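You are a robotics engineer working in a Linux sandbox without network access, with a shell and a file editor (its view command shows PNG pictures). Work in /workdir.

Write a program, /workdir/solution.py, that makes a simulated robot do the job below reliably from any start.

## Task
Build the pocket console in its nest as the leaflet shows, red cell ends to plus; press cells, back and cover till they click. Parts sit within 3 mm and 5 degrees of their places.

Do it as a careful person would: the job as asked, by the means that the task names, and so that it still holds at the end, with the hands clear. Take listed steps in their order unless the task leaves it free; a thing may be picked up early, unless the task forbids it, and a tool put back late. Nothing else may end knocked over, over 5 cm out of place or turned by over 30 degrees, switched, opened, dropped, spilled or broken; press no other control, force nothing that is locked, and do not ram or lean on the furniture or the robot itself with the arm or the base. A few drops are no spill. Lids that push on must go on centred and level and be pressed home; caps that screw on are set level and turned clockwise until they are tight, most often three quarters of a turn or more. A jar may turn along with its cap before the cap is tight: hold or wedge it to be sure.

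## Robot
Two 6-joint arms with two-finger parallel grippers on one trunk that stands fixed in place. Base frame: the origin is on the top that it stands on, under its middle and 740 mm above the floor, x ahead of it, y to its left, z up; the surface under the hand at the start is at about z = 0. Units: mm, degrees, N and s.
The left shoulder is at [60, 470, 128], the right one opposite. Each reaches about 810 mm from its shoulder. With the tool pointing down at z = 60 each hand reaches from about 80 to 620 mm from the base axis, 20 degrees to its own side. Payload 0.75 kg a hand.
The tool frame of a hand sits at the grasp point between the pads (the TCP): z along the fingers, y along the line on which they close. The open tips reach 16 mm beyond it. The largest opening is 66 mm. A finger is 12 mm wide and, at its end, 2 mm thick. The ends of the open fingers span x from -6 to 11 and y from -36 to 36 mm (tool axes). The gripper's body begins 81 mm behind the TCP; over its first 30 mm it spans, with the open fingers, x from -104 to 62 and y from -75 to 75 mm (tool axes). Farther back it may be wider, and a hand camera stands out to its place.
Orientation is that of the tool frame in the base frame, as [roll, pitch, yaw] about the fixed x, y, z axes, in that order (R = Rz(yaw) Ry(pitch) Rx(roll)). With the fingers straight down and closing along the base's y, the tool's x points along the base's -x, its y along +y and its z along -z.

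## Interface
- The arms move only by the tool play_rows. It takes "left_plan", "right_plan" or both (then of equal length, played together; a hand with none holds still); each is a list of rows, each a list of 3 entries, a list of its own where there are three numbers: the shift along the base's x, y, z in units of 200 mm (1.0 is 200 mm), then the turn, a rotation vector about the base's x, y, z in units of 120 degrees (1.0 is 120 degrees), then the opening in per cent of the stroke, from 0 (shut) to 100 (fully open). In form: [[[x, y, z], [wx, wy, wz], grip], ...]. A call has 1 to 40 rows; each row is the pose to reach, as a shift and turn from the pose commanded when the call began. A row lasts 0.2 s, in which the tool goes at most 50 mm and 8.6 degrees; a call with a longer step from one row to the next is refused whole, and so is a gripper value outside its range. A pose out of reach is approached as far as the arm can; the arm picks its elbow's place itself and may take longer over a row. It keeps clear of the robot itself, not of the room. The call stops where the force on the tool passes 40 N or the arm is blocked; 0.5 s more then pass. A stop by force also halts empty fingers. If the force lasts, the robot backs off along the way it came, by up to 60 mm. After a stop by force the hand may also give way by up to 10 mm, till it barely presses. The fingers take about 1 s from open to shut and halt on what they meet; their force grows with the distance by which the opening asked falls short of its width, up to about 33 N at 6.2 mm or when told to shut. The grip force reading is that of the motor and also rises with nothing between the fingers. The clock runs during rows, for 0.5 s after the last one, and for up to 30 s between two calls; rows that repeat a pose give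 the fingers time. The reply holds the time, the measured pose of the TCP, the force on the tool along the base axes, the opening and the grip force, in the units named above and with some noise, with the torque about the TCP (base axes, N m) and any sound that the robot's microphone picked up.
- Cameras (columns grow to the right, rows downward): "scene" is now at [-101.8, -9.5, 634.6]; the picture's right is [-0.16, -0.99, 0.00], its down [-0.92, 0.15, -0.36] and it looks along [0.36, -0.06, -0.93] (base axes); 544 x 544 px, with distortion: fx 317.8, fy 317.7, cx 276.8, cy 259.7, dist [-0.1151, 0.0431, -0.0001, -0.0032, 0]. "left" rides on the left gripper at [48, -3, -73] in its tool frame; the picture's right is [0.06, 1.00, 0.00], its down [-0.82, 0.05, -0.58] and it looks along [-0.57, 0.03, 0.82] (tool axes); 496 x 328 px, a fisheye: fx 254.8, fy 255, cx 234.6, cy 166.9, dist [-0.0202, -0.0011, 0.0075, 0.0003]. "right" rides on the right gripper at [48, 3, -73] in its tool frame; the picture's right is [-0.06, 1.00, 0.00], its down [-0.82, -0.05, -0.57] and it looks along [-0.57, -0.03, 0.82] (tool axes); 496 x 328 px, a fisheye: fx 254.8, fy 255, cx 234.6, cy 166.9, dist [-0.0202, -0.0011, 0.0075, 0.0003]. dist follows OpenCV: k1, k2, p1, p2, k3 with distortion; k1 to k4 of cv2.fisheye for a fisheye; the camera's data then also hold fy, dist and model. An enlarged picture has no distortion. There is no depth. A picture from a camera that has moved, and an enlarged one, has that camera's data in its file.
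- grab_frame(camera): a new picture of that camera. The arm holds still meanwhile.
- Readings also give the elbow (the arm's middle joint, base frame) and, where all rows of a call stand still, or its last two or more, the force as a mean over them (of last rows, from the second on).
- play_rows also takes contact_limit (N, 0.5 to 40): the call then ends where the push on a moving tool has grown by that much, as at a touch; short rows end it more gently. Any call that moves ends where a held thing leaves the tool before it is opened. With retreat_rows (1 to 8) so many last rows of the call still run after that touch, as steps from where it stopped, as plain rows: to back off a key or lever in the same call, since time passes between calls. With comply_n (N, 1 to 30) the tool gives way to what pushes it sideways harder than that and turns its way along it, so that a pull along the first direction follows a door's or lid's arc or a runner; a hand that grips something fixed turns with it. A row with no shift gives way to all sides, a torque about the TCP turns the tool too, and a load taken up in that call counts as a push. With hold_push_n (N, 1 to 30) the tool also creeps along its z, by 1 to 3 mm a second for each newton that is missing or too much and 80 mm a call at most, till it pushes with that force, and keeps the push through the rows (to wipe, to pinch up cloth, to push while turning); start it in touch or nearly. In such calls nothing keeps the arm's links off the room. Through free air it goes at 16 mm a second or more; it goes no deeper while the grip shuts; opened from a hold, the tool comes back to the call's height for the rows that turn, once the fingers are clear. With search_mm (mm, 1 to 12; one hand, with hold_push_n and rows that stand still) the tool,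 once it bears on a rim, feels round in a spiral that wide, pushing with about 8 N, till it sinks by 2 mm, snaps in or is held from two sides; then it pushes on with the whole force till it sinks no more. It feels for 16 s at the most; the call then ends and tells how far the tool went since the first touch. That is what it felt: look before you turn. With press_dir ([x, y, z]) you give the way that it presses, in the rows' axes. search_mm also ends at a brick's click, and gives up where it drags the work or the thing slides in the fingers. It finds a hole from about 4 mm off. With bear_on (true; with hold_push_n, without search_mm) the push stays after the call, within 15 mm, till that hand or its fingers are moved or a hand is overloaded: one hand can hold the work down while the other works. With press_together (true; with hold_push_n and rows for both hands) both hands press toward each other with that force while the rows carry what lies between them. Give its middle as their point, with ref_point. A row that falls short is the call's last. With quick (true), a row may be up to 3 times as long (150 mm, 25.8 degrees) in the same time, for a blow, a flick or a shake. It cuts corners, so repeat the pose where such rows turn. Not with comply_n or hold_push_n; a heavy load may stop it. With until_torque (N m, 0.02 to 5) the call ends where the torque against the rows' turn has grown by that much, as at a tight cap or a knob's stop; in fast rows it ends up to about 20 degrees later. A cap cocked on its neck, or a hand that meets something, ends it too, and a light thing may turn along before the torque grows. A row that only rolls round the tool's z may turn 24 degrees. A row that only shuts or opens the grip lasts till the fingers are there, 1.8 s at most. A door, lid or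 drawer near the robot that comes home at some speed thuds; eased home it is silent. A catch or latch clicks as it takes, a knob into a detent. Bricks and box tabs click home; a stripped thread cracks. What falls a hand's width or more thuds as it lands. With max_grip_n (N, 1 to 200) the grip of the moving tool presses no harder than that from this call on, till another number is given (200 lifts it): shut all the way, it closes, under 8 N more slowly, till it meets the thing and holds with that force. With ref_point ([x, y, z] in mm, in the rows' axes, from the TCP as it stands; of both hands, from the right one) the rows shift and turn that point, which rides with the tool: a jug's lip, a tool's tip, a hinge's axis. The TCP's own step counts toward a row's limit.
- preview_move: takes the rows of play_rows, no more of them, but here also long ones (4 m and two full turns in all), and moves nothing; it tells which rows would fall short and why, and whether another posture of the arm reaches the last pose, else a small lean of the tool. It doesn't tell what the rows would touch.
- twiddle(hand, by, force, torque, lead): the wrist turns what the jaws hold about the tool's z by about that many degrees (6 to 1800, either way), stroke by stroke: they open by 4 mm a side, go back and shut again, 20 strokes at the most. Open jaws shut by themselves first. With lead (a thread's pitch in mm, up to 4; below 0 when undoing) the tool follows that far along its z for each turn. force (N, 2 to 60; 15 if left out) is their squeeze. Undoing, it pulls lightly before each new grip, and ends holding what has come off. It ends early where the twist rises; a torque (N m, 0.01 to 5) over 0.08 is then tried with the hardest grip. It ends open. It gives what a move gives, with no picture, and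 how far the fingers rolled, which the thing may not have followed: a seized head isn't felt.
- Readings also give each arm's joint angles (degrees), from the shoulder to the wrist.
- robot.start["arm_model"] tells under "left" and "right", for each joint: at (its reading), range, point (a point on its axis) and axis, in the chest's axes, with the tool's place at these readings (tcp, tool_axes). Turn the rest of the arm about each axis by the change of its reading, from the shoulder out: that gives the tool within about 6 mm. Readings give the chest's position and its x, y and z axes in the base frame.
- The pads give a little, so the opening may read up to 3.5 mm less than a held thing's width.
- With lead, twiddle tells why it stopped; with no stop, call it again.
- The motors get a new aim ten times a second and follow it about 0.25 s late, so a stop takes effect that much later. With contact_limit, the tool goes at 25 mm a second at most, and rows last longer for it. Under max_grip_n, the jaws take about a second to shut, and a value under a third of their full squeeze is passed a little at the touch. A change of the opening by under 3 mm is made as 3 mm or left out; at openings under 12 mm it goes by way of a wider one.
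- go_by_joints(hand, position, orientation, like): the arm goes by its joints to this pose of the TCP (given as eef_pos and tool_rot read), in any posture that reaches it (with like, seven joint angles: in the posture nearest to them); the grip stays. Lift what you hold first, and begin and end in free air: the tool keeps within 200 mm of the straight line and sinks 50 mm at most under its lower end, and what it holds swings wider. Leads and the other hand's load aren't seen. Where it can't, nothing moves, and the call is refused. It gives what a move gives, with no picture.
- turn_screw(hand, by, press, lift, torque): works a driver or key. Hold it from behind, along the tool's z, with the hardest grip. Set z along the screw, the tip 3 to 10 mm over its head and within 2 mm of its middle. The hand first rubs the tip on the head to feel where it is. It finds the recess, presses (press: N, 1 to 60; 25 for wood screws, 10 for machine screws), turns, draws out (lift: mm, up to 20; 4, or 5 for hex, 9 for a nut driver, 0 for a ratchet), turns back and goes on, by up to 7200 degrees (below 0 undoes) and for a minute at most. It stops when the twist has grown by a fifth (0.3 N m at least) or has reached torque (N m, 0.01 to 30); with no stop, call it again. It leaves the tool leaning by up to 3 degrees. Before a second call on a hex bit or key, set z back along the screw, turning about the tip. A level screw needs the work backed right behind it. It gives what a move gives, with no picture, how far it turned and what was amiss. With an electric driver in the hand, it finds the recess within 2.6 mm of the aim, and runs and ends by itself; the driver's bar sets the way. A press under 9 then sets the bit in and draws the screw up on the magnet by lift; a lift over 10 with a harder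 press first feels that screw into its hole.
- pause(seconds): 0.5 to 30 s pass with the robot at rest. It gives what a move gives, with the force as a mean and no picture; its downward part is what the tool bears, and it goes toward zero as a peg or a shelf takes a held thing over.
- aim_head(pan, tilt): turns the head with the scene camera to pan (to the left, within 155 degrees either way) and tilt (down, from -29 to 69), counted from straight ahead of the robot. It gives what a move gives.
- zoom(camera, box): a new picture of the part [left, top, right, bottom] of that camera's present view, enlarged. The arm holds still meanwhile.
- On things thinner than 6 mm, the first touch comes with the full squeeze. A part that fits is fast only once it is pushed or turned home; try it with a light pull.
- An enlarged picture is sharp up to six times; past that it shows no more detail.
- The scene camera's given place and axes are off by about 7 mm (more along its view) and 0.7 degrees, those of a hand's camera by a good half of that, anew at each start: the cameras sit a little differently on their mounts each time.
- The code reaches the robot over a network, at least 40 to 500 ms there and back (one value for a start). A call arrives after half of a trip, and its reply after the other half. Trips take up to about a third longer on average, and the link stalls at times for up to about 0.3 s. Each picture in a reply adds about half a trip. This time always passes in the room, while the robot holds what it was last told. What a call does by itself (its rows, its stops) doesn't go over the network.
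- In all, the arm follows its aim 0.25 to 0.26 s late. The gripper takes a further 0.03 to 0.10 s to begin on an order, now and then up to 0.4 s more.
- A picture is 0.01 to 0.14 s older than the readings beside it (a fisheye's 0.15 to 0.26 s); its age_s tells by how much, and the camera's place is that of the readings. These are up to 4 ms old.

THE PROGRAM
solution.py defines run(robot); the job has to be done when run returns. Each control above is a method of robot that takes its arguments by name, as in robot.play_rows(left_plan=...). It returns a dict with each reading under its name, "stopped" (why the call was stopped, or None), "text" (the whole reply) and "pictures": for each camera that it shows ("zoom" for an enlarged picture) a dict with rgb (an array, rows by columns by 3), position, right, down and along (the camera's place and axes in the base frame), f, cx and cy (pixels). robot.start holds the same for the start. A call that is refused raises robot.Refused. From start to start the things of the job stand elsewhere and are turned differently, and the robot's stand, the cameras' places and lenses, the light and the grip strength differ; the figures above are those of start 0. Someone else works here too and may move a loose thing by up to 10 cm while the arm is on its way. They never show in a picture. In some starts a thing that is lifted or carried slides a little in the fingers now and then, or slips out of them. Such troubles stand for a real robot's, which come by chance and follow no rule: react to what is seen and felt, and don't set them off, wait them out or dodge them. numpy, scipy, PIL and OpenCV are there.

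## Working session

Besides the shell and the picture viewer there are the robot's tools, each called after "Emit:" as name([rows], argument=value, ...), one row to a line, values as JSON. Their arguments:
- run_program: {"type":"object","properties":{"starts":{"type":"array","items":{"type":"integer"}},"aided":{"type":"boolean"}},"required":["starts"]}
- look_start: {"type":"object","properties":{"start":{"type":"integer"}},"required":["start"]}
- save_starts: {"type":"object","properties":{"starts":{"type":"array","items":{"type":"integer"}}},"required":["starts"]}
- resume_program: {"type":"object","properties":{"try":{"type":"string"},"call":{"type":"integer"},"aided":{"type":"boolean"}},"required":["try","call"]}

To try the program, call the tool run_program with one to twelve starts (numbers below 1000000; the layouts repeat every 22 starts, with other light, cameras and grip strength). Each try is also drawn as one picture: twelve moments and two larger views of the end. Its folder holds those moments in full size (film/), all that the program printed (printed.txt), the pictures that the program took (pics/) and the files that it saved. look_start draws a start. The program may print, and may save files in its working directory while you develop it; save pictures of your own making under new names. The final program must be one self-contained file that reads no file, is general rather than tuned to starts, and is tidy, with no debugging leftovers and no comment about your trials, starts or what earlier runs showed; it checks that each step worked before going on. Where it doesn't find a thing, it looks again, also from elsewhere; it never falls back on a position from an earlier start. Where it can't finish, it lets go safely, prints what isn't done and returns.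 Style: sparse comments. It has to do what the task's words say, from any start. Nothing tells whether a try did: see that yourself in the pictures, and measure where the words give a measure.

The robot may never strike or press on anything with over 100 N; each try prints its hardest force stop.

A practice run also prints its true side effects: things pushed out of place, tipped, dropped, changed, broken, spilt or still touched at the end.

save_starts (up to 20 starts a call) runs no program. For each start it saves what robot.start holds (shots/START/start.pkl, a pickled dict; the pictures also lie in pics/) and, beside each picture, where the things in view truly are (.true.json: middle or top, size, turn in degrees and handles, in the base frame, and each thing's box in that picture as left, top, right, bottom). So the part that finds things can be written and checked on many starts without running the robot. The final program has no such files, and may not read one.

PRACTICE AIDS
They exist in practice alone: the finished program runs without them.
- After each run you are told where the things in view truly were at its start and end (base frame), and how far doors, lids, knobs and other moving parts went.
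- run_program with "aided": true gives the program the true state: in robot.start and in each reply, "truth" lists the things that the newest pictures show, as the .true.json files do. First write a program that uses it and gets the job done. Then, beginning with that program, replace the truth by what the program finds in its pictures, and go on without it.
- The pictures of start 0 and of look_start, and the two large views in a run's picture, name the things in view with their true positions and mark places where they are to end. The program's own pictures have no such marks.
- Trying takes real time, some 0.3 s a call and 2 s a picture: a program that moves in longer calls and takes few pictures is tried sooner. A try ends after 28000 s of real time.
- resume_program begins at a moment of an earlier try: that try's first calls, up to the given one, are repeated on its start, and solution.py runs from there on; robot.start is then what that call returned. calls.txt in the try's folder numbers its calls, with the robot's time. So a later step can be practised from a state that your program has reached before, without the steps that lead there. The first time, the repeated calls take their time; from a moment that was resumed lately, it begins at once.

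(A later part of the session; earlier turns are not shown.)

```bash
cd /workdir; cat src/f_arm.py
```

```text
# ---------------------------------------------------------------- the arms

class Trouble(Exception):
    """A step did not work out."""


class NoWay(Trouble):
    """A move was not begun, because it cannot be made."""


class Listener:
    """The robot, with a count of the catches heard to take, less those heard to spring open."""

    def __init__(self, robot):
        self.robot, self.start, self.Refused, self.clicks = robot, robot.start, robot.Refused, 0

    def __getattr__(self, control):
        def call(**arguments):
            reply = getattr(self.robot, control)(**arguments)
            heard = str(reply.get("heard"))
            self.clicks += heard.count("snap") + heard.count("click") - heard.count("pop")
            return reply

        return call


TIP = pose([3.7, 0, 15.3], rot([0, 0.4, 0]))


def approach(hand):
    """The way in which a hand comes up to its work."""
    return hand[:3, 2] if slant(hand) > 28 else np.array([0, 0, -1.0])


class Calibration:
    """Kalman filter for the errors of the arms and the head, and for where the fixtures stand."""

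    def __init__(self):
        self.x, self.P, self.slots = np.zeros(0), np.zeros((0, 0)), {}

    def enter(self, key, value, spread):
        if key not in self.slots:
            self.slots[key] = slice(len(self.x), len(self.x) + len(value))
            self.x, self.P = np.r_[self.x, value], block_diag(self.P, np.eye(len(value)))
        slot = self.slots[key]
        self.P[slot], self.P[:, slot] = 0, 0
        self.x[slot], self.P[slot, slot] = value, np.diag(np.square(spread))

    def of(self, key):
        return self.x[self.slots[key]]

    def miss(self, eye, fixture, seen, centre, x):
        """How far the fixture's place is from where the eye saw it, and how that changes with the estimate."""
        def at(x):
            return gap(eye.posed(x[self.slots[eye]]) @ seen @ centre, fixture.posed(x[self.slots[fixture]]) @ centre)

        r, J = at(x), np.zeros((6, len(x)))
        for k in np.r_[self.slots[eye], self.slots[fixture]]:
            J[:, k] = (at(x + 0.01 * (np.arange(len(x)) == k)) - r) / 0.01
        return r, J

    def doubt(self, eye, fixture):
        J = self.miss(eye, fixture, inv(eye.T) @ fixture.T, np.eye(4), self.x)[1]
        return np.sqrt(np.trace((J @ self.P @ J.T)[:3, :3]))

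    def observe(self, eye, fixture, found):
        """Takes in a fit of a fixture; what the errors do not explain becomes the eye's trim for that place."""
        seen, centre = inv(eye.T) @ found.T, shift(*apply(inv(found.T), found.centre))
        slot, x, eye.trim = self.slots[fixture], self.x, np.zeros(3)
        self.P[slot, slot] += np.diag(np.square([0.15, 0.15, 0.02, 0.05]))
        noise = 2 * found.doubt + np.diag(np.square([0.3, 0.3, 0.3, 0.12, 0.12, 0.12]))
        for _ in range(2):
            r, J = self.miss(eye, fixture, seen, centre, x)
            r = r + J @ (self.x - x)
            S = J @ self.P @ J.T + noise
            surprise = r @ np.linalg.solve(S, r)
            gain = self.P @ J.T @ np.linalg.inv(S + noise * max(0.0, surprise / 12 - 1))
            x = self.x - gain @ r
        self.x, self.P = x, self.P - gain @ J @ self.P
        unexplained = self.miss(eye, fixture, seen, centre, x)[0][:3]
        eye.trim = np.linalg.solve(np.eye(3) + found.doubt[:3, :3] / 0.8 ** 2, unexplained)


class Eye:
    """Something that carries a camera."""

    def __init__(self, robot, name, calibration, picture):
        self.robot, self.name, self.calibration = robot, name, calibration
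        self.lens, self.camera, self.trim = View(picture), np.eye(4), np.zeros(3)

    @property
    def T(self):
        return self.posed(self.calibration.of(self))

    def picture(self, point=None, radius=0.0):
        """The whole picture, or an enlarged one of a ball round a point."""
        self.settle()
        if point is None:
            return self.placed(View(self.robot.grab_frame(camera=self.name)["pictures"][self.name]))
        lens = self.lens
        lens.T = self.T @ self.camera
        half = np.clip(radius * scale(lens, point), lens.size[0] / 12, lens.size.min() / 2 - 1)
        u, v = np.clip(lens.project(point), half, lens.size - half)
        reply = self.robot.zoom(camera=self.name, box=[float(e) for e in (u - half, v - half, u + half, v + half)])
        return self.placed(View(reply["pictures"]["zoom"]))

    def settle(self):
        """Waits till the camera has come to rest."""


class Head(Eye):
    def __init__(self, robot, calibration):
        super().__init__(robot, "scene", calibration, robot.start["pictures"]["scene"])
        self.pan = None
        self.aim(0)

    def aim(self, pan):
        if pan != self.pan:
            self.robot.aim_head(pan=pan, tilt=68)
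            self.pan, self.mount = pan, View(self.robot.grab_frame(camera="scene")["pictures"]["scene"]).T
            self.calibration.enter(self, np.zeros(6), [7, 7, 9, 0.7, 0.7, 0.7])

    def posed(self, errors):
        return shift(*self.trim) @ nudge(self.mount, errors)

    def placed(self, view):
        view.T, view.own = self.T, []
        return view


class Play:
    """A cloud of guesses at each joint's dead band, narrowed by how the joints answer small commands."""

    BAND = np.array([0.28, 1.05, 0.5, 0.14, 0.25, 0.15])
    CREEP = np.array([0.085, 0.03, 0.1, 0.2, 0.12, 0.2])
    random = np.random.default_rng(0)

    def __init__(self, middle, turning):
        self.turning = turning
        self.middle = middle + self.scatter([0.035, 0.1, 0.07, 0.04, 0.07, 0.07], 0.13)
        self.band = self.BAND * (1 + self.scatter([0.2, 0.08, 0.15, 0.2, 0.25, 0.2], 0))

    def scatter(self, each, turned):
        noise = self.random.normal(size=(200, 9))
        return noise[:, :6] * each + turned * noise[:, 6:] @ self.turning.T

    def motion(self, lag):
        beyond = lag[..., None, :] - self.middle
        return beyond - (1 - self.CREEP) * np.clip(beyond, -self.band, self.band)

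    def learn(self, lag, moved):
        guessed = self.motion(lag) + self.scatter(0.035, 0.035)
        state = np.c_[self.middle, self.band]
        a, b = state - state.mean(0), guessed - guessed.mean(0)
        state += (moved - guessed) @ np.linalg.solve(b.T @ b, b.T @ a)
        self.middle, self.band = state[:, :6] + self.scatter(0.04, 0.045), np.maximum(state[:, 6:], 0.04)

    def best(self, lag, coupling, slopes, goal):
        """The change of the first three joints' commands that comes nearest to a goal for slopes @ motion."""
        wanted = np.linalg.solve(slopes[:3] @ coupling, goal[:3])
        mean, spread = (self.middle.mean(0) - lag)[:3] + wanted, np.diag((self.BAND[:3] + np.abs(wanted) / 2) ** 2)
        for _ in range(6):
            tries = self.random.multivariate_normal(mean, spread, 100)
            misses = self.motion(lag + tries @ coupling.T) @ slopes.T - goal
            cost = np.sum(misses.mean(1) ** 2 + 0.4 * misses.var(1), 1) + 0.1 * np.sum(tries ** 2, 1)
            best = tries[np.argsort(cost)[:12]]
            mean, spread = best[:4].mean(0), 1.5 * np.cov(best.T)
        return best[0]


class Arm(Eye):
    """Moves one hand in the calibrated frame, making up for each joint's sag and friction."""

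    FRICTION = np.array([0.2, 1.0, 0.38, 0.08, 0.12, 0.12])
    STIFFNESS = np.array([130.0, 130.0, 227.0, 78.0, 100.0, 20.0])
    HULL = np.array([(-2, 1.1, -22, 79), (-22.5, 19, -60.3, 74.8), (16.8, 19.6, -63.6, 75.3)])

    def __init__(self, robot, name, calibration, tray):
        start = robot.start
        super().__init__(robot, name, calibration, start["pictures"][name])
        chest = pose(start["chest position"], Rotation.from_matrix(np.array(start["chest axes"]).T).as_matrix())
        self.chain = Chain(start["arm_model"][name], chest)
        self.base, self.tray = self.chain.point[1], tray
        self.stand_by = shift(205, np.sign(self.base[1]) * 330, 170) @ DOWN
        calibration.enter(self, np.zeros(12), [0.8, 0.6, 0.4, 3, 3, 3, 0.4, 0.4, 0.6, 0.25, 0.25, 0.25])
        self.play, self.lost, self.calibrated = None, True, False
        self.read(start)
        self.camera = inv(self.tool @ TIP) @ self.lens.T
        self.command, self.opening, self.squeeze, self.load = self.tool, 66, 15.0, None

    def read(self, reply):
        name = self.name
        self.tool = pose(reply[name + "_eef_pos"],
                         Rotation.from_euler("xyz", reply[name + "_tool_rot"], degrees=True).as_matrix())
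        self.q = self.chain.ik(self.tool, np.array(reply[name + "_joint angles"])[self.chain.live])
        self.width, self.still = reply[name + "_grip_width"], False

    def settle(self):
        for _ in range(3):
            if not self.still:
                before = self.T
                self.send([self.command])
                self.still = np.linalg.norm(gap(before, self.T)[:3]) < 0.35

    def placed(self, view):
        view.T, view.own = self.T @ self.camera, [(jaws(round(2 * self.width) / 2), self.T)]
        return view

    def errors(self, errors=None):
        errors = self.calibration.of(self) if errors is None else errors
        return errors[:6], TIP @ nudge(np.eye(4), errors[6:])

    def posed(self, errors=None, q=None):
        offsets, tip = self.errors(errors)
        return shift(*self.trim) @ self.chain.fk((self.q if q is None else q) + offsets) @ tip

    def solve(self, T, near=None, margin=8):
        """Joint readings that put the hand at T with the wrist unflipped, or None."""
        offsets, tip = self.errors()
        tool = shift(*-self.trim) @ T @ inv(tip)
        if near is None:
            out = tool[:3, 3] - 220 * tool[:3, 2] - self.base
            waist = self.chain.at[0] + self.chain.axis[0, 2] * wrap(np.degrees(
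                np.arctan2(out[1], out[0]) - np.arctan2(*(self.chain.point[4] - self.base)[1::-1])))
            near = np.array([waist, 0.0, 110.0, 0.0, 70.0, 0.0])
            axis = self.chain.forward(near)[1][3:, 5]
            level = between(tool[:3, 2], self.chain.fk(near)[:3, 2]) @ tool[:3, :3]
            near[5] = rotvec(level @ self.chain.fk(near)[:3, :3].T) @ axis
        q = self.chain.ik(tool, near + offsets)
        if np.abs(gap(self.chain.fk(q), tool)).max() > 0.01:
            return None
        q = wrap(q - offsets)
        within = np.all((q > self.chain.range[:, 0] + margin) & (q < self.chain.range[:, 1] - margin))
        return q if within and abs(q[3]) < 110 - 2 * margin and min(q[2], q[4]) > 6 + 2 * margin else None

    def above(self, T, height):
        """The pose that much higher, set more upright where the arm's reach asks for it."""
        upright = pose(T[:3, 3], between(T[:3, 2], [0, 0, -1.0]) @ T[:3, :3])
        poses = [shift(z=height) @ blend(T, upright, s) for s in (0, 0.3, 0.6, 1)]
        return next((P for P in poses if self.solve(P, margin=3) is not None), poses[0])

    def joints(self, T, near=None):
        q = self.solve(T, near, margin=2)
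        if q is None:
            raise NoWay(f"the {self.name} arm cannot reach {np.round(T[:3, 3])}")
        return q

    def route(self, poses, q=None):
        """Joint readings through the poses that keep the fingertips on straight lines."""
        path = [self.q if q is None else q]
        for T in poses:
            a = path[-1]
            b = self.joints(T, a if np.linalg.norm(gap(self.posed(q=a), T)[3:]) < 30 else None)
            A, B = (apply(self.chain.fk(end), TIP[:3, 3]) for end in (a, b))
            length = np.linalg.norm(B - A)
            steps = np.linspace(0, 1, 2 + int(max(length / (14 if self.load else 30), np.abs(b - a).max() / 7)))
            for s in np.r_[steps[1:-1], 0.15 * steps[-2] + 0.85]:
                q = a + s * (b - a)
                on_line = pose(A + s * (B - A), (self.chain.fk(q) @ TIP)[:3, :3])
                path.append(self.chain.ik(on_line @ inv(TIP), q))
            path.append(b)
        return path[1:]

    def batches(self, poses):
        """Cuts commanded poses into the rows of calls."""
        steps, start, last = [], self.command, self.command
        for T in poses:
            d = gap(last, T)
            n = int(max(np.linalg.norm(d[:3]) / 48, np.linalg.norm(d[3:]) / 8.4)) + 1
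            steps, last = steps + [blend(last, T, (i + 1) / n) for i in range(n)], T
        while steps:
            rows = []
            while steps and len(rows) < 40 and not (rows and np.linalg.norm(rows[-1][1]) > 1.37):
                last = steps.pop(0)
                d = gap(start, last)
                rows.append([(d[:3] / 200).tolist(), (d[3:] / 120).tolist(), self.opening / 0.66])
            start = last
            yield {self.name + "_plan": rows}, last

    def lead(self, q):
        """By how much the joints' commands exceed their readings when friction bears none of the arm's weight."""
        reach = np.linalg.norm((self.chain.fk(q)[:3, 3] - self.base)[:2])
        return np.array([0, -0.5 - 0.0017 * reach, -0.3, 0, 0.02, 0])

    def at_rest(self, q):
        return self.chain.fk(q + self.lead(q))

    def send(self, poses):
        for plan, self.command in self.batches(poses):
            reply = self.robot.play_rows(max_grip_n=self.squeeze, **plan)
            self.read(reply)
            if reply["stopped"]:
                self.command, self.lost, self.play = self.tool, True, None
                raise Trouble(f"the {self.name} arm was stopped: {reply['stopped']}")

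    def leeway(self, q, width=66):
        """About how far the fingers keep from where the robot will not let them go, next to its own foot."""
        balls = np.vstack([(self.HULL + [0, width / 2, 0, 0]) * [1, s, 1, 1] for s in SIGNS])
        at = apply(turn(z=15) @ shift(*-self.base[:2]) @ self.at_rest(q) @ TIP, balls[:, :3])
        return np.min(np.linalg.norm(np.maximum(np.abs(at) - [31, 37, 71.5], 0), axis=1) - balls[:, 3])

    def can_follow(self, path):
        """Asks the robot whether its own body is out of the way along these readings, and just beside them."""
        rows, turned = [], np.zeros(3)
        for q in path[::-1 - len(path) // 40][::-1]:
            T = self.at_rest(q)
            margin = np.r_[3 * unit((self.base - T[:3, 3])[:2]), -2] * min(1.0, np.abs(q - self.q).max() / 30)
            d = gap(self.command, shift(*margin) @ T)
            turned = min(d[3:], d[3:] - 360 * unit(d[3:]), key=lambda same: np.linalg.norm(same - turned))
            rows.append([(d[:3] / 200).tolist(), (turned / 120).tolist(), self.opening / 0.66])
        return "fall short" not in self.robot.preview_move(**{self.name + "_plan": rows})["text"]

    def keep_up(self, aim):
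        if np.abs(self.q - aim).max() > 4:
            self.command, self.lost = self.at_rest(self.q), True
            raise Trouble(f"the {self.name} arm fell short")

    def regain(self):
        """Commands the present pose outright, in free air, so that the command is known again."""
        T = self.at_rest(self.q)
        like = np.zeros(7)
        like[self.chain.live] = self.q
        angles = Rotation.from_matrix(T[:3, :3]).as_euler("xyz", True)
        with suppress(self.robot.Refused):
            self.read(self.robot.go_by_joints(hand=self.name, position=T[:3, 3].tolist(),
                                              orientation=angles.tolist(), like=like.tolist()))
            self.command, self.lost, self.play = T, False, None

    def follow(self, path):
        """Goes along joint readings, leaning into each joint's friction on the way and easing off at the end."""
        aims, way, last = [], np.zeros(6), self.q
        for q in path:
            way = np.where(np.abs(q - last) > 0.012, np.sign(q - last), way)
            aims.append(self.chain.fk(q + self.lead(q) + way * self.FRICTION))
            last = q
        self.play = None
        eased = self.chain.fk(last + self.lead(last) + way * self.FRICTION * [0, 0.6, 0, 0, 0, 0])
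        self.send(aims + [aims[-1], eased])
        self.keep_up(last)

    def move(self, *poses):
        self.follow(self.route(poses))

    def slopes(self):
        """The fingertips' motion for each joint."""
        tool, J = self.chain.forward(self.q)
        J[:3] += np.radians(np.cross(J[3:].T, tool[:3, :3] @ TIP[:3, 3]).T)
        return J

    def wind(self, force):
        """How far the joints' commands must lead for the fingertips to exert a force."""
        return np.degrees(np.degrees(force @ self.slopes()[:3])) / 1000 / self.STIFFNESS

    def left(self, T):
        """The shift of the load, or of the empty fingertips, that is left till the hand is at T."""
        point = self.load.local if self.load else np.eye(4)
        return gap(self.T @ point, T @ point)[:3]

    def align(self, T, within):
        """Turns the hand like T; the robot follows turns only to some tenths of a degree."""
        for _ in range(5):
            miss = gap(self.T, T)[3:]
            if abs(miss[2]) < within and np.linalg.norm(miss[:2]) < within + 0.6:
                return
            self.play = None
            self.send([nudge(self.command @ TIP, np.r_[np.zeros(3), miss]) @ inv(TIP)] * 2)
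            self.keep_up(self.chain.ik(self.command, self.q))

    def step(self, move, T, force=np.zeros(3), least=-np.inf):
        """Shifts the fingertips a little, turned like T; learns from it if they made the least share of the move."""
        before, slopes, wind = self.q, self.slopes(), self.wind(force)
        aim = self.chain.ik(self.command, before)
        rates = np.linalg.inv(self.chain.forward(aim)[1])
        self.play = self.play or Play(self.lead(before), rates[:, 3:])
        shifting = np.linalg.inv(rates[:3, :3])
        weights = np.r_[1, 1, 0.85, np.full(3, 0.1 + (self.load.shape.size / 200 if self.load else 0))]
        goal = np.r_[move, np.clip(gap(self.T, T)[3:], -1, 1)]
        change = self.play.best(aim - before - wind, rates[:, :3] @ shifting, weights[:, None] * slopes, weights * goal)
        self.send([shift(*shifting @ change) @ self.command] * 2)
        aim = self.chain.ik(self.command, before) - wind
        self.keep_up(aim - self.lead(before))
        if slopes[:3] @ (self.q - before) @ move / (move @ move + 1e-6) > least:
            self.play.learn(aim - before, self.q - before)

    def creep(self, T, within=(0.4, 0.7), pace=3.0, tries=14):
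        """Steps to T through free air, keeping to the line of approach."""
        axis = approach(T)
        for _ in range(tries):
            left = self.left(T)
            along, across = left @ axis, left - (left @ axis) * axis
            if np.linalg.norm(across) < within[0] and abs(along) < within[1]:
                break
            on = np.clip(0.75 * along, -pace, pace) * np.clip(2 - np.linalg.norm(across) / (within[0] + 0.6), 0, 1)
            self.step(np.clip(across, -4, 4) + on * axis, T)

    def guide(self, T, bound=0.0, pace=1.5):
        """Goes to T along the line of approach, unless something stops the hand; gives the way that is left.

        Over the last stretch, as long as bound, it lets itself be led a little to the side.
        """
        axis = approach(T) * np.sign(self.left(T) @ approach(T))
        force, along = 0.0, self.left(T) @ axis
        while along > 0.4 and force < 2.5:
            across, before = np.clip(self.left(T) - along * axis, -1.2, 1.2), along
            if along < bound:
                across *= max(0.0, 1 - 0.5 / (np.linalg.norm(across) + 1e-6))
            self.step(across + min(along + 0.1, pace) * axis, T, force * axis, 0.2)
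            along = self.left(T) @ axis
            force = force + 0.7 if before - along < 0.3 else max(0.0, force - 0.4 * (before - along))
        self.step(np.zeros(3), T, least=np.inf)
        return self.left(T) @ axis

    def push(self, way):
        """Winds the joints up so that the fingertips press that way by some newtons more."""
        aim = self.chain.ik(self.command, self.q)
        self.send([self.chain.fk(aim + self.wind(force * way)) for force in (1.0, 2.0, 3.0)])

    def set_opening(self, width):
        width = int(np.clip(round(width), 0, 66))
        if width != self.opening:
            self.opening = width
            self.send([self.command] * 3)

    def find_fingers(self):
        """Measures how the camera sits on the hand."""
        sights, spread, guesses = [], (5, 5, 5, 0.4, 0.4, 0.4), []
        for width, sides in ((66, (-33, 33)), (24, (0,))):
            self.set_opening(width)
            views = [self.picture(apply(self.T, [0, y, -4]), 26) for y in sides]
            for view in views:
                view.T = self.camera
            sights.append((views, jaws(self.width)))
        for start in sorted(product(range(-15, 16, 3), repeat=3), key=np.linalg.norm):
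            T = fit(*sights[0], shift(*start), reach=3, spread=spread, prior=np.eye(4), count=100).T
            guesses.append([fit(*sight, T, reach=1, spread=spread, prior=np.eye(4), centre=np.zeros(3))
                            for sight in sights])
            if min(found.score for found in guesses[-1]) > 0.95:
                break
        fits = max(guesses, key=lambda pair: pair[0].score + pair[1].score)
        if min(found.score for found in fits) < 0.6:
            raise Trouble(f"the {self.name} fingers were not made out")
        weights = [np.linalg.inv(found.doubt) for found in fits]
        mean = np.linalg.solve(sum(weights), sum(w @ gap(np.eye(4), found.T) for w, found in zip(weights, fits)))
        self.camera = inv(nudge(np.eye(4), mean)) @ self.camera
        self.set_opening(66)
```

```bash
cd /workdir; cat src/j_job.py
```

```text
# ---------------------------------------------------------------- the job

TRIES, FLUSH = 12, 1.8


class Builder(Planner):
    @property
    def clicked(self):
        return self.robot.clicks > 0

    def pick(self, arm, part):
        def hand(back):
            return part.T @ local @ shift(z=-back)

        part.known = False
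        by_foot = np.linalg.norm((part.middle - arm.base)[:2]) < 160  # the robot lets narrow jaws come nearer to it
        if by_foot:
            self.park(arm)
        arm.set_opening(max(grip.width for grip in part.grips) + 8 if by_foot else 66)
        grip, local, opening = self.choose_grasp(arm, part)
        arm.opening = min(arm.opening, opening + 14 * (self.room_for(hand(24), opening + 14, self.bodies(part)) > 2))
        self.travel(arm, hand(24))
        self.glance(arm, part.middle)
        part.misses.append(hand(0))
        found = self.measure(self.close_up(arm, part), part, (6, 6, 0.25, 1, 1, 6))
        if found is None:
            raise Trouble(f"the {part.name} is not where it was")
        part.put(part.on, found)
        arm.opening = min(66, opening)
        arm.move(hand(13))
        arm.align(hand(0), 1.0)
        arm.creep(hand(6), (0.6, 1.5), 5.0)
        left = arm.guide(hand(0), pace=2.0)
        if left > 1.0:
            raise Trouble(f"the fingers did not get round the {part.name}")
        if left < -0.9:
            arm.creep(hand(0), (0.8, 0.7), tries=4)
        arm.squeeze = part.squeeze
        arm.set_opening(0)
        if not -4 < arm.width - grip.width < 2:
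            arm.set_opening(opening)
            raise Trouble(f"the {part.name} was not gripped")
        on, start = part.on, arm.T
        part.put(arm, part.T)
        part.local[1, 3] -= apply(part.local, grip.centre)[1]
        part.misses.pop()
        arm.load, arm.span, arm.hold = part, grip.width, part.local
        self.look_in_hand(arm)
        arm.guide(shift(z=5) @ arm.T, 5, 2.5)
        if isinstance(on, Part) and not self.stays(arm, on):
            arm.guide(start, 5)
            self.let_go(arm, on)
            part.pressed = 0
            raise Trouble(f"the {part.name} is wedged in the {on.name}")
        arm.move(shift(z=17) @ arm.T)

    def stays(self, arm, part):
        found = self.measure(self.close_up(arm, part), part, (1.5, 1.5, 1.5, 2, 2, 1))
        return found is not None and np.linalg.norm(gap(part.T, found)[:3]) < 2

    def look_in_hand(self, arm):
        """Measures the load; it is taken to sit as deep in the fingers as before, unless it has clearly slid."""
        part, axes = arm.load, arm.T[:3, :3]
        if arm.width < arm.span - 4.5:
            raise Trouble(f"the {part.name} has slipped out")
        view, centre = self.close_up(arm, part), shift(*part.shape.middle)
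        free = self.measure(view, part, (3, 0.6, 3, 3, 12, 6), None, axes)
        if free is None:
            return False
        part.put(arm, free)
        slid = gap(arm.hold @ centre, part.local @ centre)
        if abs(slid[2]) > (2.6 if part.axis == 1 else 1.3) or abs(slid[4]) > 7:
            arm.hold = part.local
        firm = self.measure(view, part, (3, 0.4, 0.2, 2, 2, 6), arm.T @ arm.hold, axes)
        part.put(arm, free if firm is None else firm)
        return True

    def let_go(self, arm, on):
        part, arm.load = arm.load, None
        part.put(on, part.T)
        bodies, span = self.bodies(part), round(arm.span)
        spares = (spare for spare in (12, 9, 7, 5) if self.room_for(arm.T, span + spare, bodies) > 0.3)
        arm.set_opening(span + next(spares, 3))
        arm.creep(arm.T @ shift(z=-7), (1.0, 2.5), 2.0, 8)
        arm.move(arm.T @ shift(z=-18))

    def set_down(self, arm):
        part = arm.load
        for _ in range(2):
            rest = self.resting(arm, part, part.local, arm.span)
            if rest is None:
                raise Trouble(f"there is no place to lay the {part.name} down")
            self.travel(arm, shift(z=16) @ rest @ inv(part.local))
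            if self.glance(arm, rest[:3, 3]):
                break
            self.look_round()
        else:
            raise Trouble(f"the {arm.tray.name} is not made out")
        arm.move(shift(z=7) @ rest @ inv(part.local))
        arm.guide(rest @ inv(part.local), 1.0, 2.0)
        self.let_go(arm, arm.tray)

    def sight_base(self, arm, part):
        base = part.base
        seen = self.glance(arm, apply(base.T, part.seat[:3, 3]))
        if isinstance(base, Part):
            found = self.measure(self.close_up(arm, base), base, (1.5, 1.5, 0.3, 0.5, 0.5, 1))
            seen = found is not None
            if seen:
                base.put(base.on, found)
        if not seen:
            raise Trouble(f"the {base.name} is not made out")

    def seat(self, arm, seat):
        """Lowers the held part into its seat and lets go of it."""
        def hand(up):
            return shift(z=up) @ part.base.T @ seat @ inv(part.local)

        part = arm.load
        large, rim = part.shape.size > 60, part.entry
        for side in (-55, 55) if large else (0,):
            self.travel(arm, shift(side) @ hand(rim + 14))
            self.sight_base(arm, part)
        self.look_in_hand(arm)
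        self.travel(arm, hand(rim + 7))
        for peck in range(7):
            aside = turn(z=137 * peck) @ [0.5 * (peck > 1), 0, 0, 1]
            arm.align(hand(0), min(1.0, 20 / part.shape.size))
            arm.creep(hand(rim + 3), (0.7, 1.0))
            if part.name != "board":  # it hides the whole face
                self.sight_base(arm, part)
            if not self.look_in_hand(arm):
                raise Trouble(f"the {part.name} is not made out in the hand")
            arm.align(hand(0), min(1.5, 30 / part.shape.size))
            arm.creep(shift(*aside[:3]) @ hand(rim + 2), (0.25, 0.8))
            left = part.drop + arm.guide(shift(*aside[:3]) @ hand(part.drop), rim - 0.8 - part.drop)
            if left < np.clip(rim - 2, 1.2, 2.5) + part.drop / 2 + part.proud:
                return self.let_go(arm, part.base)
            arm.guide(hand(max(left, rim) + 2.5), max(left, rim) + 2.5, 2.0)
        raise Trouble(f"the {part.name} does not go into its seat")

    def inspect(self, arm, part):
        """Looks at a part's seat from two sides; tells how far the part is off to the side and how high it stands."""
        middle, views = apply(part.base.T @ part.seat, part.shape.middle), []
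        arm.opening, lengthwise = 66, part.axis == 1 or part.shaky
        for slant in (10, 40):
            now = heading(arm.T @ DOWN)
            order = sorted(YAWS, key=lambda yaw: (lengthwise and abs(yaw) != 90, abs(wrap(yaw - now))))
            self.view_from(arm, middle, 105 + 1.3 * part.shape.size, order, slant)
            self.glance(arm, middle)
            views.append(arm.picture(middle, part.shape.size + 8))
        goal, centre = part.base.T @ part.seat, shift(*part.shape.middle)
        seated, spread = part.like(goal, part.T), (3, 3, 3, 6, 6, 0.1 if part.pitch else 6)
        guesses = [part.T, seated] + [nudge(seated @ centre, np.r_[0, 0, 1.5, 0, tilt, 0]) @ inv(centre)
                                      for tilt in (0, *part.tilts)]
        found = max((fit(views, part.shape, T, self.around(part), 2.0, spread, slack=0.1) for T in guesses),
                    key=lambda f: f.evidence)
        part.known = found.score > GOOD - 0.1
        if not part.known:
            return np.inf, np.inf
        part.put(part.base, part.like(found.T, part.T))
        miss = gap(goal @ centre, part.like(found.T, goal) @ centre)
        return np.linalg.norm(miss[:2]), max(miss[2], np.linalg.norm(miss[3:]) * max(1.0, part.shape.size / 40) / 3)

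    def press(self, arm, part):
        """Presses on a part with the fingertips, harder till it clicks, a little toward its low end and its seat."""
        part.pressed += 1
        aside = gap(part.T, part.base.T @ part.seat)[:2]
        way = np.r_[np.clip(4 * part.T[:2, 2] + 0.3 * (aside - np.clip(aside, -0.6, 0.6)), -0.4, 0.4), -1]
        for grip in part.presses:
            hands = [part.T @ grip.hand(side) for side in grip.sides]
            hand = min(hands, key=lambda T: self.swing(arm, T) if self.reachable(arm, T, -2) else np.inf)
            arm.opening = grip.width
            self.travel(arm, shift(z=10) @ hand)
            arm.creep(shift(z=2.5) @ hand, (0.6, 1.0))
            arm.guide(shift(z=-part.proud - 1) @ hand, 8)
            spot = arm.T
            with suppress(Trouble):  # the robot's own stop on force ends the hardest press
                for count in range(12):
                    if (count < 3 or not self.clicked) and np.linalg.norm(arm.left(spot)[:2]) < 3:
                        arm.push(way)
            arm.move(shift(z=20) @ arm.T)
            if self.clicked:
                return

    def recover(self):
        """Gets the hand that was at work clear after a mishap, and lays down what it still holds."""
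        arm, part = self.busy, self.busy.load
        if not part and arm.opening == 0:
            arm.opening = min(66, round(arm.width) + 6)
        arm.send([arm.command] * 3)
        if part and arm.width < arm.span - 4.5:
            arm.load, middle = None, part.middle
            fall = middle[2] - self.level(middle, part) - part.shape.middle[2]
            part.put(self.nearest(middle), shift(z=-fall) @ part.T)
        if arm.T[2, 3] < 90:
            arm.move(arm.above(arm.T, 25) if arm.load else arm.above(arm.T @ shift(z=-12), 15))
        arm.regain()
        if arm.load:
            self.set_down(arm)

    def attempt(self, part):
        """Takes a part a step nearer to being fitted; tells whether it is."""
        def placed():
            return aside < (3.0 if part.presses else 2.0) and high < FLUSH + part.proud

        if not part.known:
            self.locate(part)
        arm = self.arm_for(part, part.middle)
        self.take_turn(arm)
        near = np.linalg.norm(gap(part.base.T @ part.seat, part.T)[:3]) < 7
        aside, high = self.inspect(arm, part) if near else (np.inf, np.inf)
        if not (near and part.presses):
            self.robot.clicks = 0
        if part.known and not self.clicked and (part.pressed > 2 or not placed()):
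            self.pick(arm, part)
            seating = self.look_in_hand(arm) and self.seating(arm, part, part.local, arm.span)
            if not seating:
                self.set_down(arm)
                return False
            part.pressed = self.robot.clicks = 0
            self.seat(arm, seating[1])
            aside, high = self.inspect(arm, part)
        if not part.presses:
            return placed()
        if part.known and (high > FLUSH - 0.3 if self.clicked else placed()):
            self.press(arm, part)
            aside, high = self.inspect(arm, part)
        return self.clicked and max(aside, high) < 3.3 + (part.pressed > 1)

    def fit_in(self, part):
        reason, upset, tries = f"the {part.name} does not stay in its seat", False, 0
        while tries < TRIES:
            tries += 1 if part.on else 3
            try:
                if upset:
                    self.recover()
                    self.look_round()
                upset = False
                if self.attempt(part):
                    return
            except (Trouble, self.robot.Refused) as trouble:
                reason, upset = str(trouble), True
        raise Trouble(reason)

    def take_stock(self):
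        self.park(self.left)
        self.park(self.right)
        for fixture in (self.face, self.keys, self.boards):
            for pan in (self.head.pan, 20, -20, 0):
                self.head.aim(pan)
                if self.find_fixture(fixture):
                    break
            else:
                raise Trouble(f"the {fixture.name} was not found")
        for part in reversed(self.parts):
            if not part.known:
                with suppress(Trouble):
                    self.locate(part)

    def absorb(self, *parts):
        """From now on these parts count as one piece with the face."""
        poses = {part: inv(self.face.T) @ part.T for part in parts}
        self.face.shape = Shape(self.face.shape.solids
                                + [solid.moved(T) for part, T in poses.items() for solid in part.shape.solids])
        for part in self.parts:
            if part in poses:
                part.on = None
            elif part.base in poses:
                part.base, part.seat = self.face, poses[part.base] @ part.seat

    def finish(self, part):
        if part.name == "board":
            for other in self.parts:
                if other.shaky:
                    self.fit_in(other)
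        self.robot.clicks = 0
        self.fit_in(part)
        if part.name == "near cell":
            self.absorb(part.base, *[cell for cell in self.parts if cell.base is part.base])
        if part.name == "back":
            part.local = nudge(part.seat, gap(part.seat, part.like(part.local, part.seat)) * [1, 1, 0, 0, 0, 1])
            self.absorb(part)

    def withdraw(self):
        """Frees the hands and takes them out of the way."""
        arm = self.busy
        for _ in range(3):
            with suppress(Trouble, self.robot.Refused):
                if arm.load or arm.T[2, 3] < 90:
                    self.recover()
                self.park(self.left)
                return self.park(self.right)
        with suppress(Trouble, self.robot.Refused):
            if arm.load:
                arm.guide(shift(z=-arm.T[2, 3]) @ arm.T, pace=3.0)
                self.let_go(arm, self.nearest(arm.load.middle))


def run(robot):
    builder = Builder(Listener(robot))
    todo = list(builder.parts)
    try:
        builder.take_stock()
        while todo:
            builder.finish(todo[0])
            todo.pop(0)
    except (Trouble, robot.Refused) as trouble:
        print(f"Stopped because {trouble}. Not fitted: {', '.join(part.name for part in todo)}.")
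    builder.withdraw()
```

```bash
cd /workdir; cat src/i_plan.py src/h_parts.py
```

```text
# ---------------------------------------------------------------- handling

def cramp(room):
    """A cost that rises as the fingers' room shrinks."""
    return 4.0 / (min(room, 3.0) + 1.2) - 0.95


class Planner(Finder):
    def reachable(self, arm, hand, leeway=10.0, width=66):
        readings = [arm.solve(T) for T in (hand, hand @ shift(z=-25))]
        return all(q is not None and arm.leeway(q, width) > leeway for q in readings)

    def swing(self, arm, hand, width=66):
        """A small cost for hands that are tilted, turned far from the arm's own direction, or close to its foot."""
        q = arm.solve(hand)
        return (0.02 * slant(hand) + 0.002 * abs(q[5]) + 0.01 * max(0.0, abs(q[5]) - 140)
                + 0.012 * max(0.0, 16 - arm.leeway(q, width)) ** 2)

    def seating(self, arm, part, hold, width):
        """The cost and pose, on its base, of the best way to seat a part that is held so; or None."""
        best, bodies = None, self.bodies(part)
        if abs(hold[0, 3]) > 25 or part.pitch and abs(np.degrees(np.arcsin(hold[0, 2])) - part.pitch) > 7:
            return None
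        for spin in np.arange(0, 360, 15 if part.axis == 2 else 360 / part.turns):
            seat = part.seat @ turn(z=spin)
            hand = shift(z=0.5 + part.drop) @ part.base.T @ seat @ inv(hold)
            if slant(hand) < 29 and self.reachable(arm, hand):
                tight, wide = (self.room_for(hand, round(width) + spare, bodies) for spare in (3, 7))
                cost = self.swing(arm, hand) + cramp(max(tight, -1)) + 0.3 * cramp(max(wide, -0.5))
                if tight > -0.3 and (best is None or cost < best[0]):
                    best = cost, seat
        return best

    def floor_room(self, part, tray):
        """A function that tells how much room a part would have at a spot on a tray's floor."""
        raised = [(shape, T) for shape, T in self.bodies(part)[2:] if shape is not tray.shape]
        raised.append((Shape([solid for solid in tray.shape.solids if solid.middle[2] > 4]), tray.T))
        rings = np.vstack([circle(0, 0, r, 4 + int(r)) for r in np.arange(part.shape.size + 1, 0, -4)])
        patch = np.c_[rings, np.full(len(rings), 3.0)]
        return lambda spot: self.clearance(patch + spot, raised, 8.0)

    def ledges(self, tray, room):
        """Points on the upper edges of a tray's walls and stands with free floor before them, and the way to it."""
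        found, bounds = [], tray.shape.solids[0].high[:, :2].max(0)
        for solid in tray.shape.solids:
            if 9 < solid.high[0, 2] < 11:
                for a, b in zip(solid.high, np.roll(solid.high, -1, 0)):
                    out, count = unit(np.cross(b - a, [0, 0, 1])), int(np.linalg.norm(b - a) / 15)
                    out *= np.sign(out @ (a - solid.middle))
                    for point in np.linspace(a, b, 2 * count + 1)[1::2]:
                        floor = np.r_[(point + 14 * out)[:2], 4]
                        if np.all(np.abs(floor[:2]) < bounds) and room(apply(tray.T, floor)) > 2:
                            found.append((apply(tray.T, point), tray.T[:3, :3] @ out))
        return found

    def propped(self, R, point, out):
        """The speaker's pose, on its side, with the magnet's end on a ledge; let go of, it topples onto its face."""
        R = turn(z=np.degrees(np.arctan2(-out[1], -out[0]) - np.arctan2(R[1, 2], R[0, 2]))) @ R
        axis = R[:3, 2]
        end = 8 * axis + 6 * unit(axis * axis[2] - [0, 0, 1])
        return shift(*point - 1.7 * out - end + [0, 0, 1.7 * max(0.0, axis[2])]) @ R

    def resting(self, arm, part, hold, width):
        """The pose in which to let go of a held part on the hand's tray so that it ends most upright; or None."""
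        bodies, tray = self.bodies(part), arm.tray
        if part.home is not None and part.tray is tray:
            home = part.like(tray.T @ part.home, part.T)
            if slant(home @ inv(hold)) < 50 and self.reachable(arm, home @ inv(hold)):
                return home
        room = self.floor_room(part, tray)
        spots = sorted(apply(tray.T, lattice([0, 0, 4.0], (72, 72), 6.0).reshape(-1, 3)),
                       key=lambda spot: 0.02 * np.linalg.norm(spot - tray.T[:3, 3] - [20, 40, 0]) - room(spot))[:3]
        lacking = rotvec(pose(R=between(hold[:3, 2], [0, 0, -1.0])))
        for allowed in (50, 44, 38, 30, 20, 10, 0):
            R = DOWN @ pose(R=rot(unit(lacking) * min(np.linalg.norm(lacking), allowed)) @ hold[:3, :3])
            if part.name == "speaker" and 62 < lean(R) < 125:
                poses = [self.propped(R, *ledge) for ledge in self.ledges(tray, room)]
            else:
                low = [*apply(R, part.shape.middle)[:2], apply(R, part.points)[:, 2].min()]
                poses = [shift(*spot) @ turn(z=yaw) @ shift(*np.negative(low)) @ R for spot in spots for yaw in YAWS]
            options = []
            for T in poses:
                hand = T @ inv(hold)
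                if self.reachable(arm, hand):
                    gaps = self.room_for(hand, round(width) + 4, bodies)
                    if gaps > 0.3:
                        options.append((self.swing(arm, hand) + cramp(gaps), T))
            if options:
                return min(options, key=lambda option: option[0])[1]
        return None

    def prospect(self, arm, part, hold, width):
        """What a hold will cost once the part is lifted, and whether the part has to be laid down again."""
        seating = self.seating(arm, part, hold, width)
        if seating or lean(part.T) < 60:
            return (seating[0], False) if seating else (0.0, True)
        rest = self.resting(arm, part, hold, width)
        tilt = 180 if rest is None else lean(rest)
        return 0.06 * tilt + 2 * (tilt > 33), True

    def grasps(self, part):
        """Ways to take hold of a part, by the least that they can cost; askew or off the middle is a last resort."""
        options = []
        variants = [(1.5 * bool(skew or aside) + 0.05 * abs(skew) + 0.3 * abs(aside), turn(z=skew) @ shift(aside))
                    for skew in (0, -12, 12, -24, 24) for aside in (0, -2.5, 2.5)]
        for rank, grip in enumerate(part.grips):
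            for pitch in grip.pitches():
                fingers = apply(grip.hand(grip.sides[0], pitch), hand_points(grip.width + 1.0)[0])
                if part.shape.clearance(fingers, 1.0) < 0:
                    continue
                amiss = abs(pitch - part.pitch)
                detours = ((amiss > (5 if part.pitch else 27)) + 0.6 * (abs(pitch) > 62) + 0.6 * (abs(pitch) > 92)
                           + grip.endwise + (grip.centre[1] != 0))
                for side in grip.sides:
                    local = grip.hand(side, pitch)
                    tilt = slant(part.T @ local)
                    if tilt < 52:
                        least = 0.3 * rank + 0.03 * amiss + 0.02 * tilt + 4 * detours
                        options += [(least + extra, detours, grip, side, pitch, local @ V) for extra, V in variants]
        return sorted(options, key=lambda option: option[0])

    def choose_grasp(self, arm, part):
        """The grip, the hand's pose on the part and the opening that serve best."""
        bodies, prospects, best = self.bodies(part), {}, None
        for least, detours, grip, side, pitch, local in self.grasps(part):
            if best and least + 0.4 > best[0]:
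                break
            hand, width = part.T @ local, round(grip.width)
            if not self.reachable(arm, hand, -2, arm.opening):
                continue
            room, spare = max((self.room_for(hand, width + spare, bodies) * spare / 8, spare) for spare in (8, 4))
            if room < -0.8 or part.shape.clearance(apply(local, hand_points(width + spare)[0]), 1.0) < 1:
                continue
            key = grip, pitch, side if part.axis != 2 else 0
            if key not in prospects:
                prospects[key] = self.prospect(arm, part, inv(grip.hand(side, pitch)), grip.width)
            later, detour = prospects[key]
            cost = least + self.swing(arm, hand, arm.opening) - 0.02 * slant(hand) + cramp(room)
            cost += later + 4 * (detour and not detours) + 8 * (room < -0.3)
            cost += 3 * self.hidden(part.middle, part, arm, hand @ shift(z=-24))
            cost += sum(np.linalg.norm(gap(hand, other)) < 20 for other in part.misses)
            if (best is None or cost < best[0]) and self.way(arm, hand @ shift(z=-24), hand):
                best = cost, grip, local, width + spare
        if best is None:
            raise Trouble(f"there is no way to take hold of the {part.name}")
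        return best[1:]


# ---------------------------------------------------------------- finding and measuring parts

class Finder(Bench):
    def arm_for(self, part, point):
        own, other = (self.left, self.right) if part.tray is self.boards else (self.right, self.left)
        return own if np.linalg.norm((point - own.base)[:2]) < 595 else other

    def glance(self, arm, point):
        """Checks the hand against the fixture next to a point; tells whether that was made out."""
        fixture = self.nearest(point)
        found = fit([arm.picture()], fixture.shape, fixture.T, self.around(fixture), 2.0, (2, 2, 1.5, 1, 1, 1),
                    centre=apply(inv(fixture.T), point))
        seen = found.score > GOOD - 0.1 and found.count > 40
        if seen:
            self.calibration.observe(arm, fixture, found)
        return seen

    def colours(self, view, part, middle, half, pitch):
        """A view laid out round a point, and how much each spot in it looks like the part."""
        sheet = Sheet(view, self.around(part)(view) + self.clutter(), middle, (half, half), pitch)
        yaws = [0] if part.axis == 2 or part.turns == 4 else np.arange(0, 360 / part.turns, 10)
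        return sheet, sheet.merit([(part.shape, shift(*-part.shape.middle))], yaws)[0]

    def spots(self, view, part, middle, half, pitch, count):
        sheet, merit = self.colours(view, part, middle, half, pitch)
        return [(merit[k], sheet.points[k]) for k in sheet.peaks(merit, part.shape.size + 3, count) if merit[k] > 0.1]

    def candidates(self, part, last):
        """Places where a part may be: near its last, as the head sees the bench, and as the hands do."""
        if last is not None:
            yield last
        origin, seen = part.tray.T[:3, 3] if last is None else last, []
        fixtures = sorted(self.fixtures, key=lambda fixture: np.linalg.norm(fixture.T[:3, 3] - origin))
        self.look_round()
        for fixture in fixtures:
            middle = fixture.T[:3, 3] + [0, 0, 20 if fixture is self.face else 10]
            seen += self.spots(self.head.picture(middle, 185), part, middle, 180, 1.2, 3)
        reach = 130 if last is None else 40
        seen.sort(key=lambda spot: 0.003 * max(0.0, np.linalg.norm(spot[1] - origin) - reach) - spot[0])
        yield from [point for _, point in seen[:5]]
        for fixture, (x, y) in product(fixtures, ((0, 0), (-60, -60), (60, -60), (60, 60), (-60, 60))):
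            middle = fixture.T[:3, 3] + [x, y, 10]
            arm = self.arm_for(part, middle)
            with suppress(NoWay):
                self.take_turn(arm)
                self.view_from(arm, middle, 220, YAWS + (180 if x < 0 else 0), 20)
                yield from [point for _, point in self.spots(arm.picture(), part, middle, 110, 1.0, 1)]

    def study(self, part, point):
        """Looks at a place from several sides, and takes note of the part if it is there."""
        arm, size = self.arm_for(part, point), part.shape.size
        self.take_turn(arm)
        arm.set_opening(66)
        relief = Relief(self.bodies(part), point, part)
        places, chance = relief.places(point)
        views, yaws, votes, distance = [], [], 0, 100 + 2 * size
        for slant in (15, 50, 50):
            order = sorted(YAWS - 70 * part.sought, key=lambda yaw: (
                self.hidden(point, part, arm, vantage(point, distance, yaw, slant)),
                -min([100] + [abs(wrap(yaw - other)) for other in yaws[1:]])))
            yaws.append(self.view_from(arm, point, distance, order, slant))
            self.glance(arm, point)
            half = size + min(size, 14) + 14 if views else 2 * size + 30
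            views.append(arm.picture(point, half))
            sheet, merit = self.colours(views[-1], part, point, half, size / 14)
            votes = votes + sheet.behind(np.maximum(merit, 0), places) * chance
            point = places[votes.argmax()]
            if votes.max() < 0.04:
                return False
        found = recognise(views, relief, point, self.around(part))
        T = found.T
        sunk = self.clearance(apply(T, part.points), [(self.face.shape, self.face.T)]) < -1.5
        if found.score < GOOD - 0.04 or found.count < 80 or sunk:
            return False
        if part.axis == 1:
            T = part.like(T, turn(z=np.degrees(np.arctan2(-T[0, 1], T[1, 1]))))
        part.put(self.nearest(point), self.settled(part, T))
        part.known = True
        return True

    def settled(self, part, T):
        """The pose set right on the ground, if it is nearly so."""
        middle = apply(T, part.shape.middle)
        flat = shift(*middle) @ pose(R=between(T[:3, 2], [0, 0, 1.0])) @ shift(*-middle) @ T
        height = flat[2, 3] - self.level(middle, part)
        return shift(z=-height) @ flat if lean(T) < 3.5 and abs(height) < 0.8 else T

    def locate(self, part):
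        last, empty = part.middle if self.ground(part) is not None else None, []
        part.on = None
        for point in self.candidates(part, last):
            if all(np.linalg.norm((point - other)[:2]) > 12 for other in empty):
                with suppress(Trouble):
                    if self.study(part, point):
                        return
                    empty.append(point)
        part.sought += 1
        raise Trouble(f"the {part.name} was not found")

    def close_up(self, arm, part):
        return arm.picture(part.middle, part.shape.size + 9) if part.shape.size < 50 else arm.picture()

    def measure(self, view, part, spread, prior=None, axes=np.eye(3)):
        """The pose of a part that is about where it is thought to be; None if it is not made out there."""
        def refine(T):
            return fit([view], part.shape, T, around, 1.5, spread, part.T if prior is None else prior, axes)

        around = self.around(part)
        best = refine(part.T)
        if best.score < GOOD + 0.12:
            shifted = slide(view, part.shape, part.T, around(view), 5.0, (-6, 0, 6))[0]
            best = max(best, refine(shifted), key=lambda f: f.score)
        if part.pitch:
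            best = max([best] + [refine(best.T @ turn(z=spin)) for spin in (-16, -8, 8, 16)], key=lambda f: f.evidence)
        return part.like(best.T, part.T) if best.score > GOOD - 0.1 and best.count > 15 else None
```

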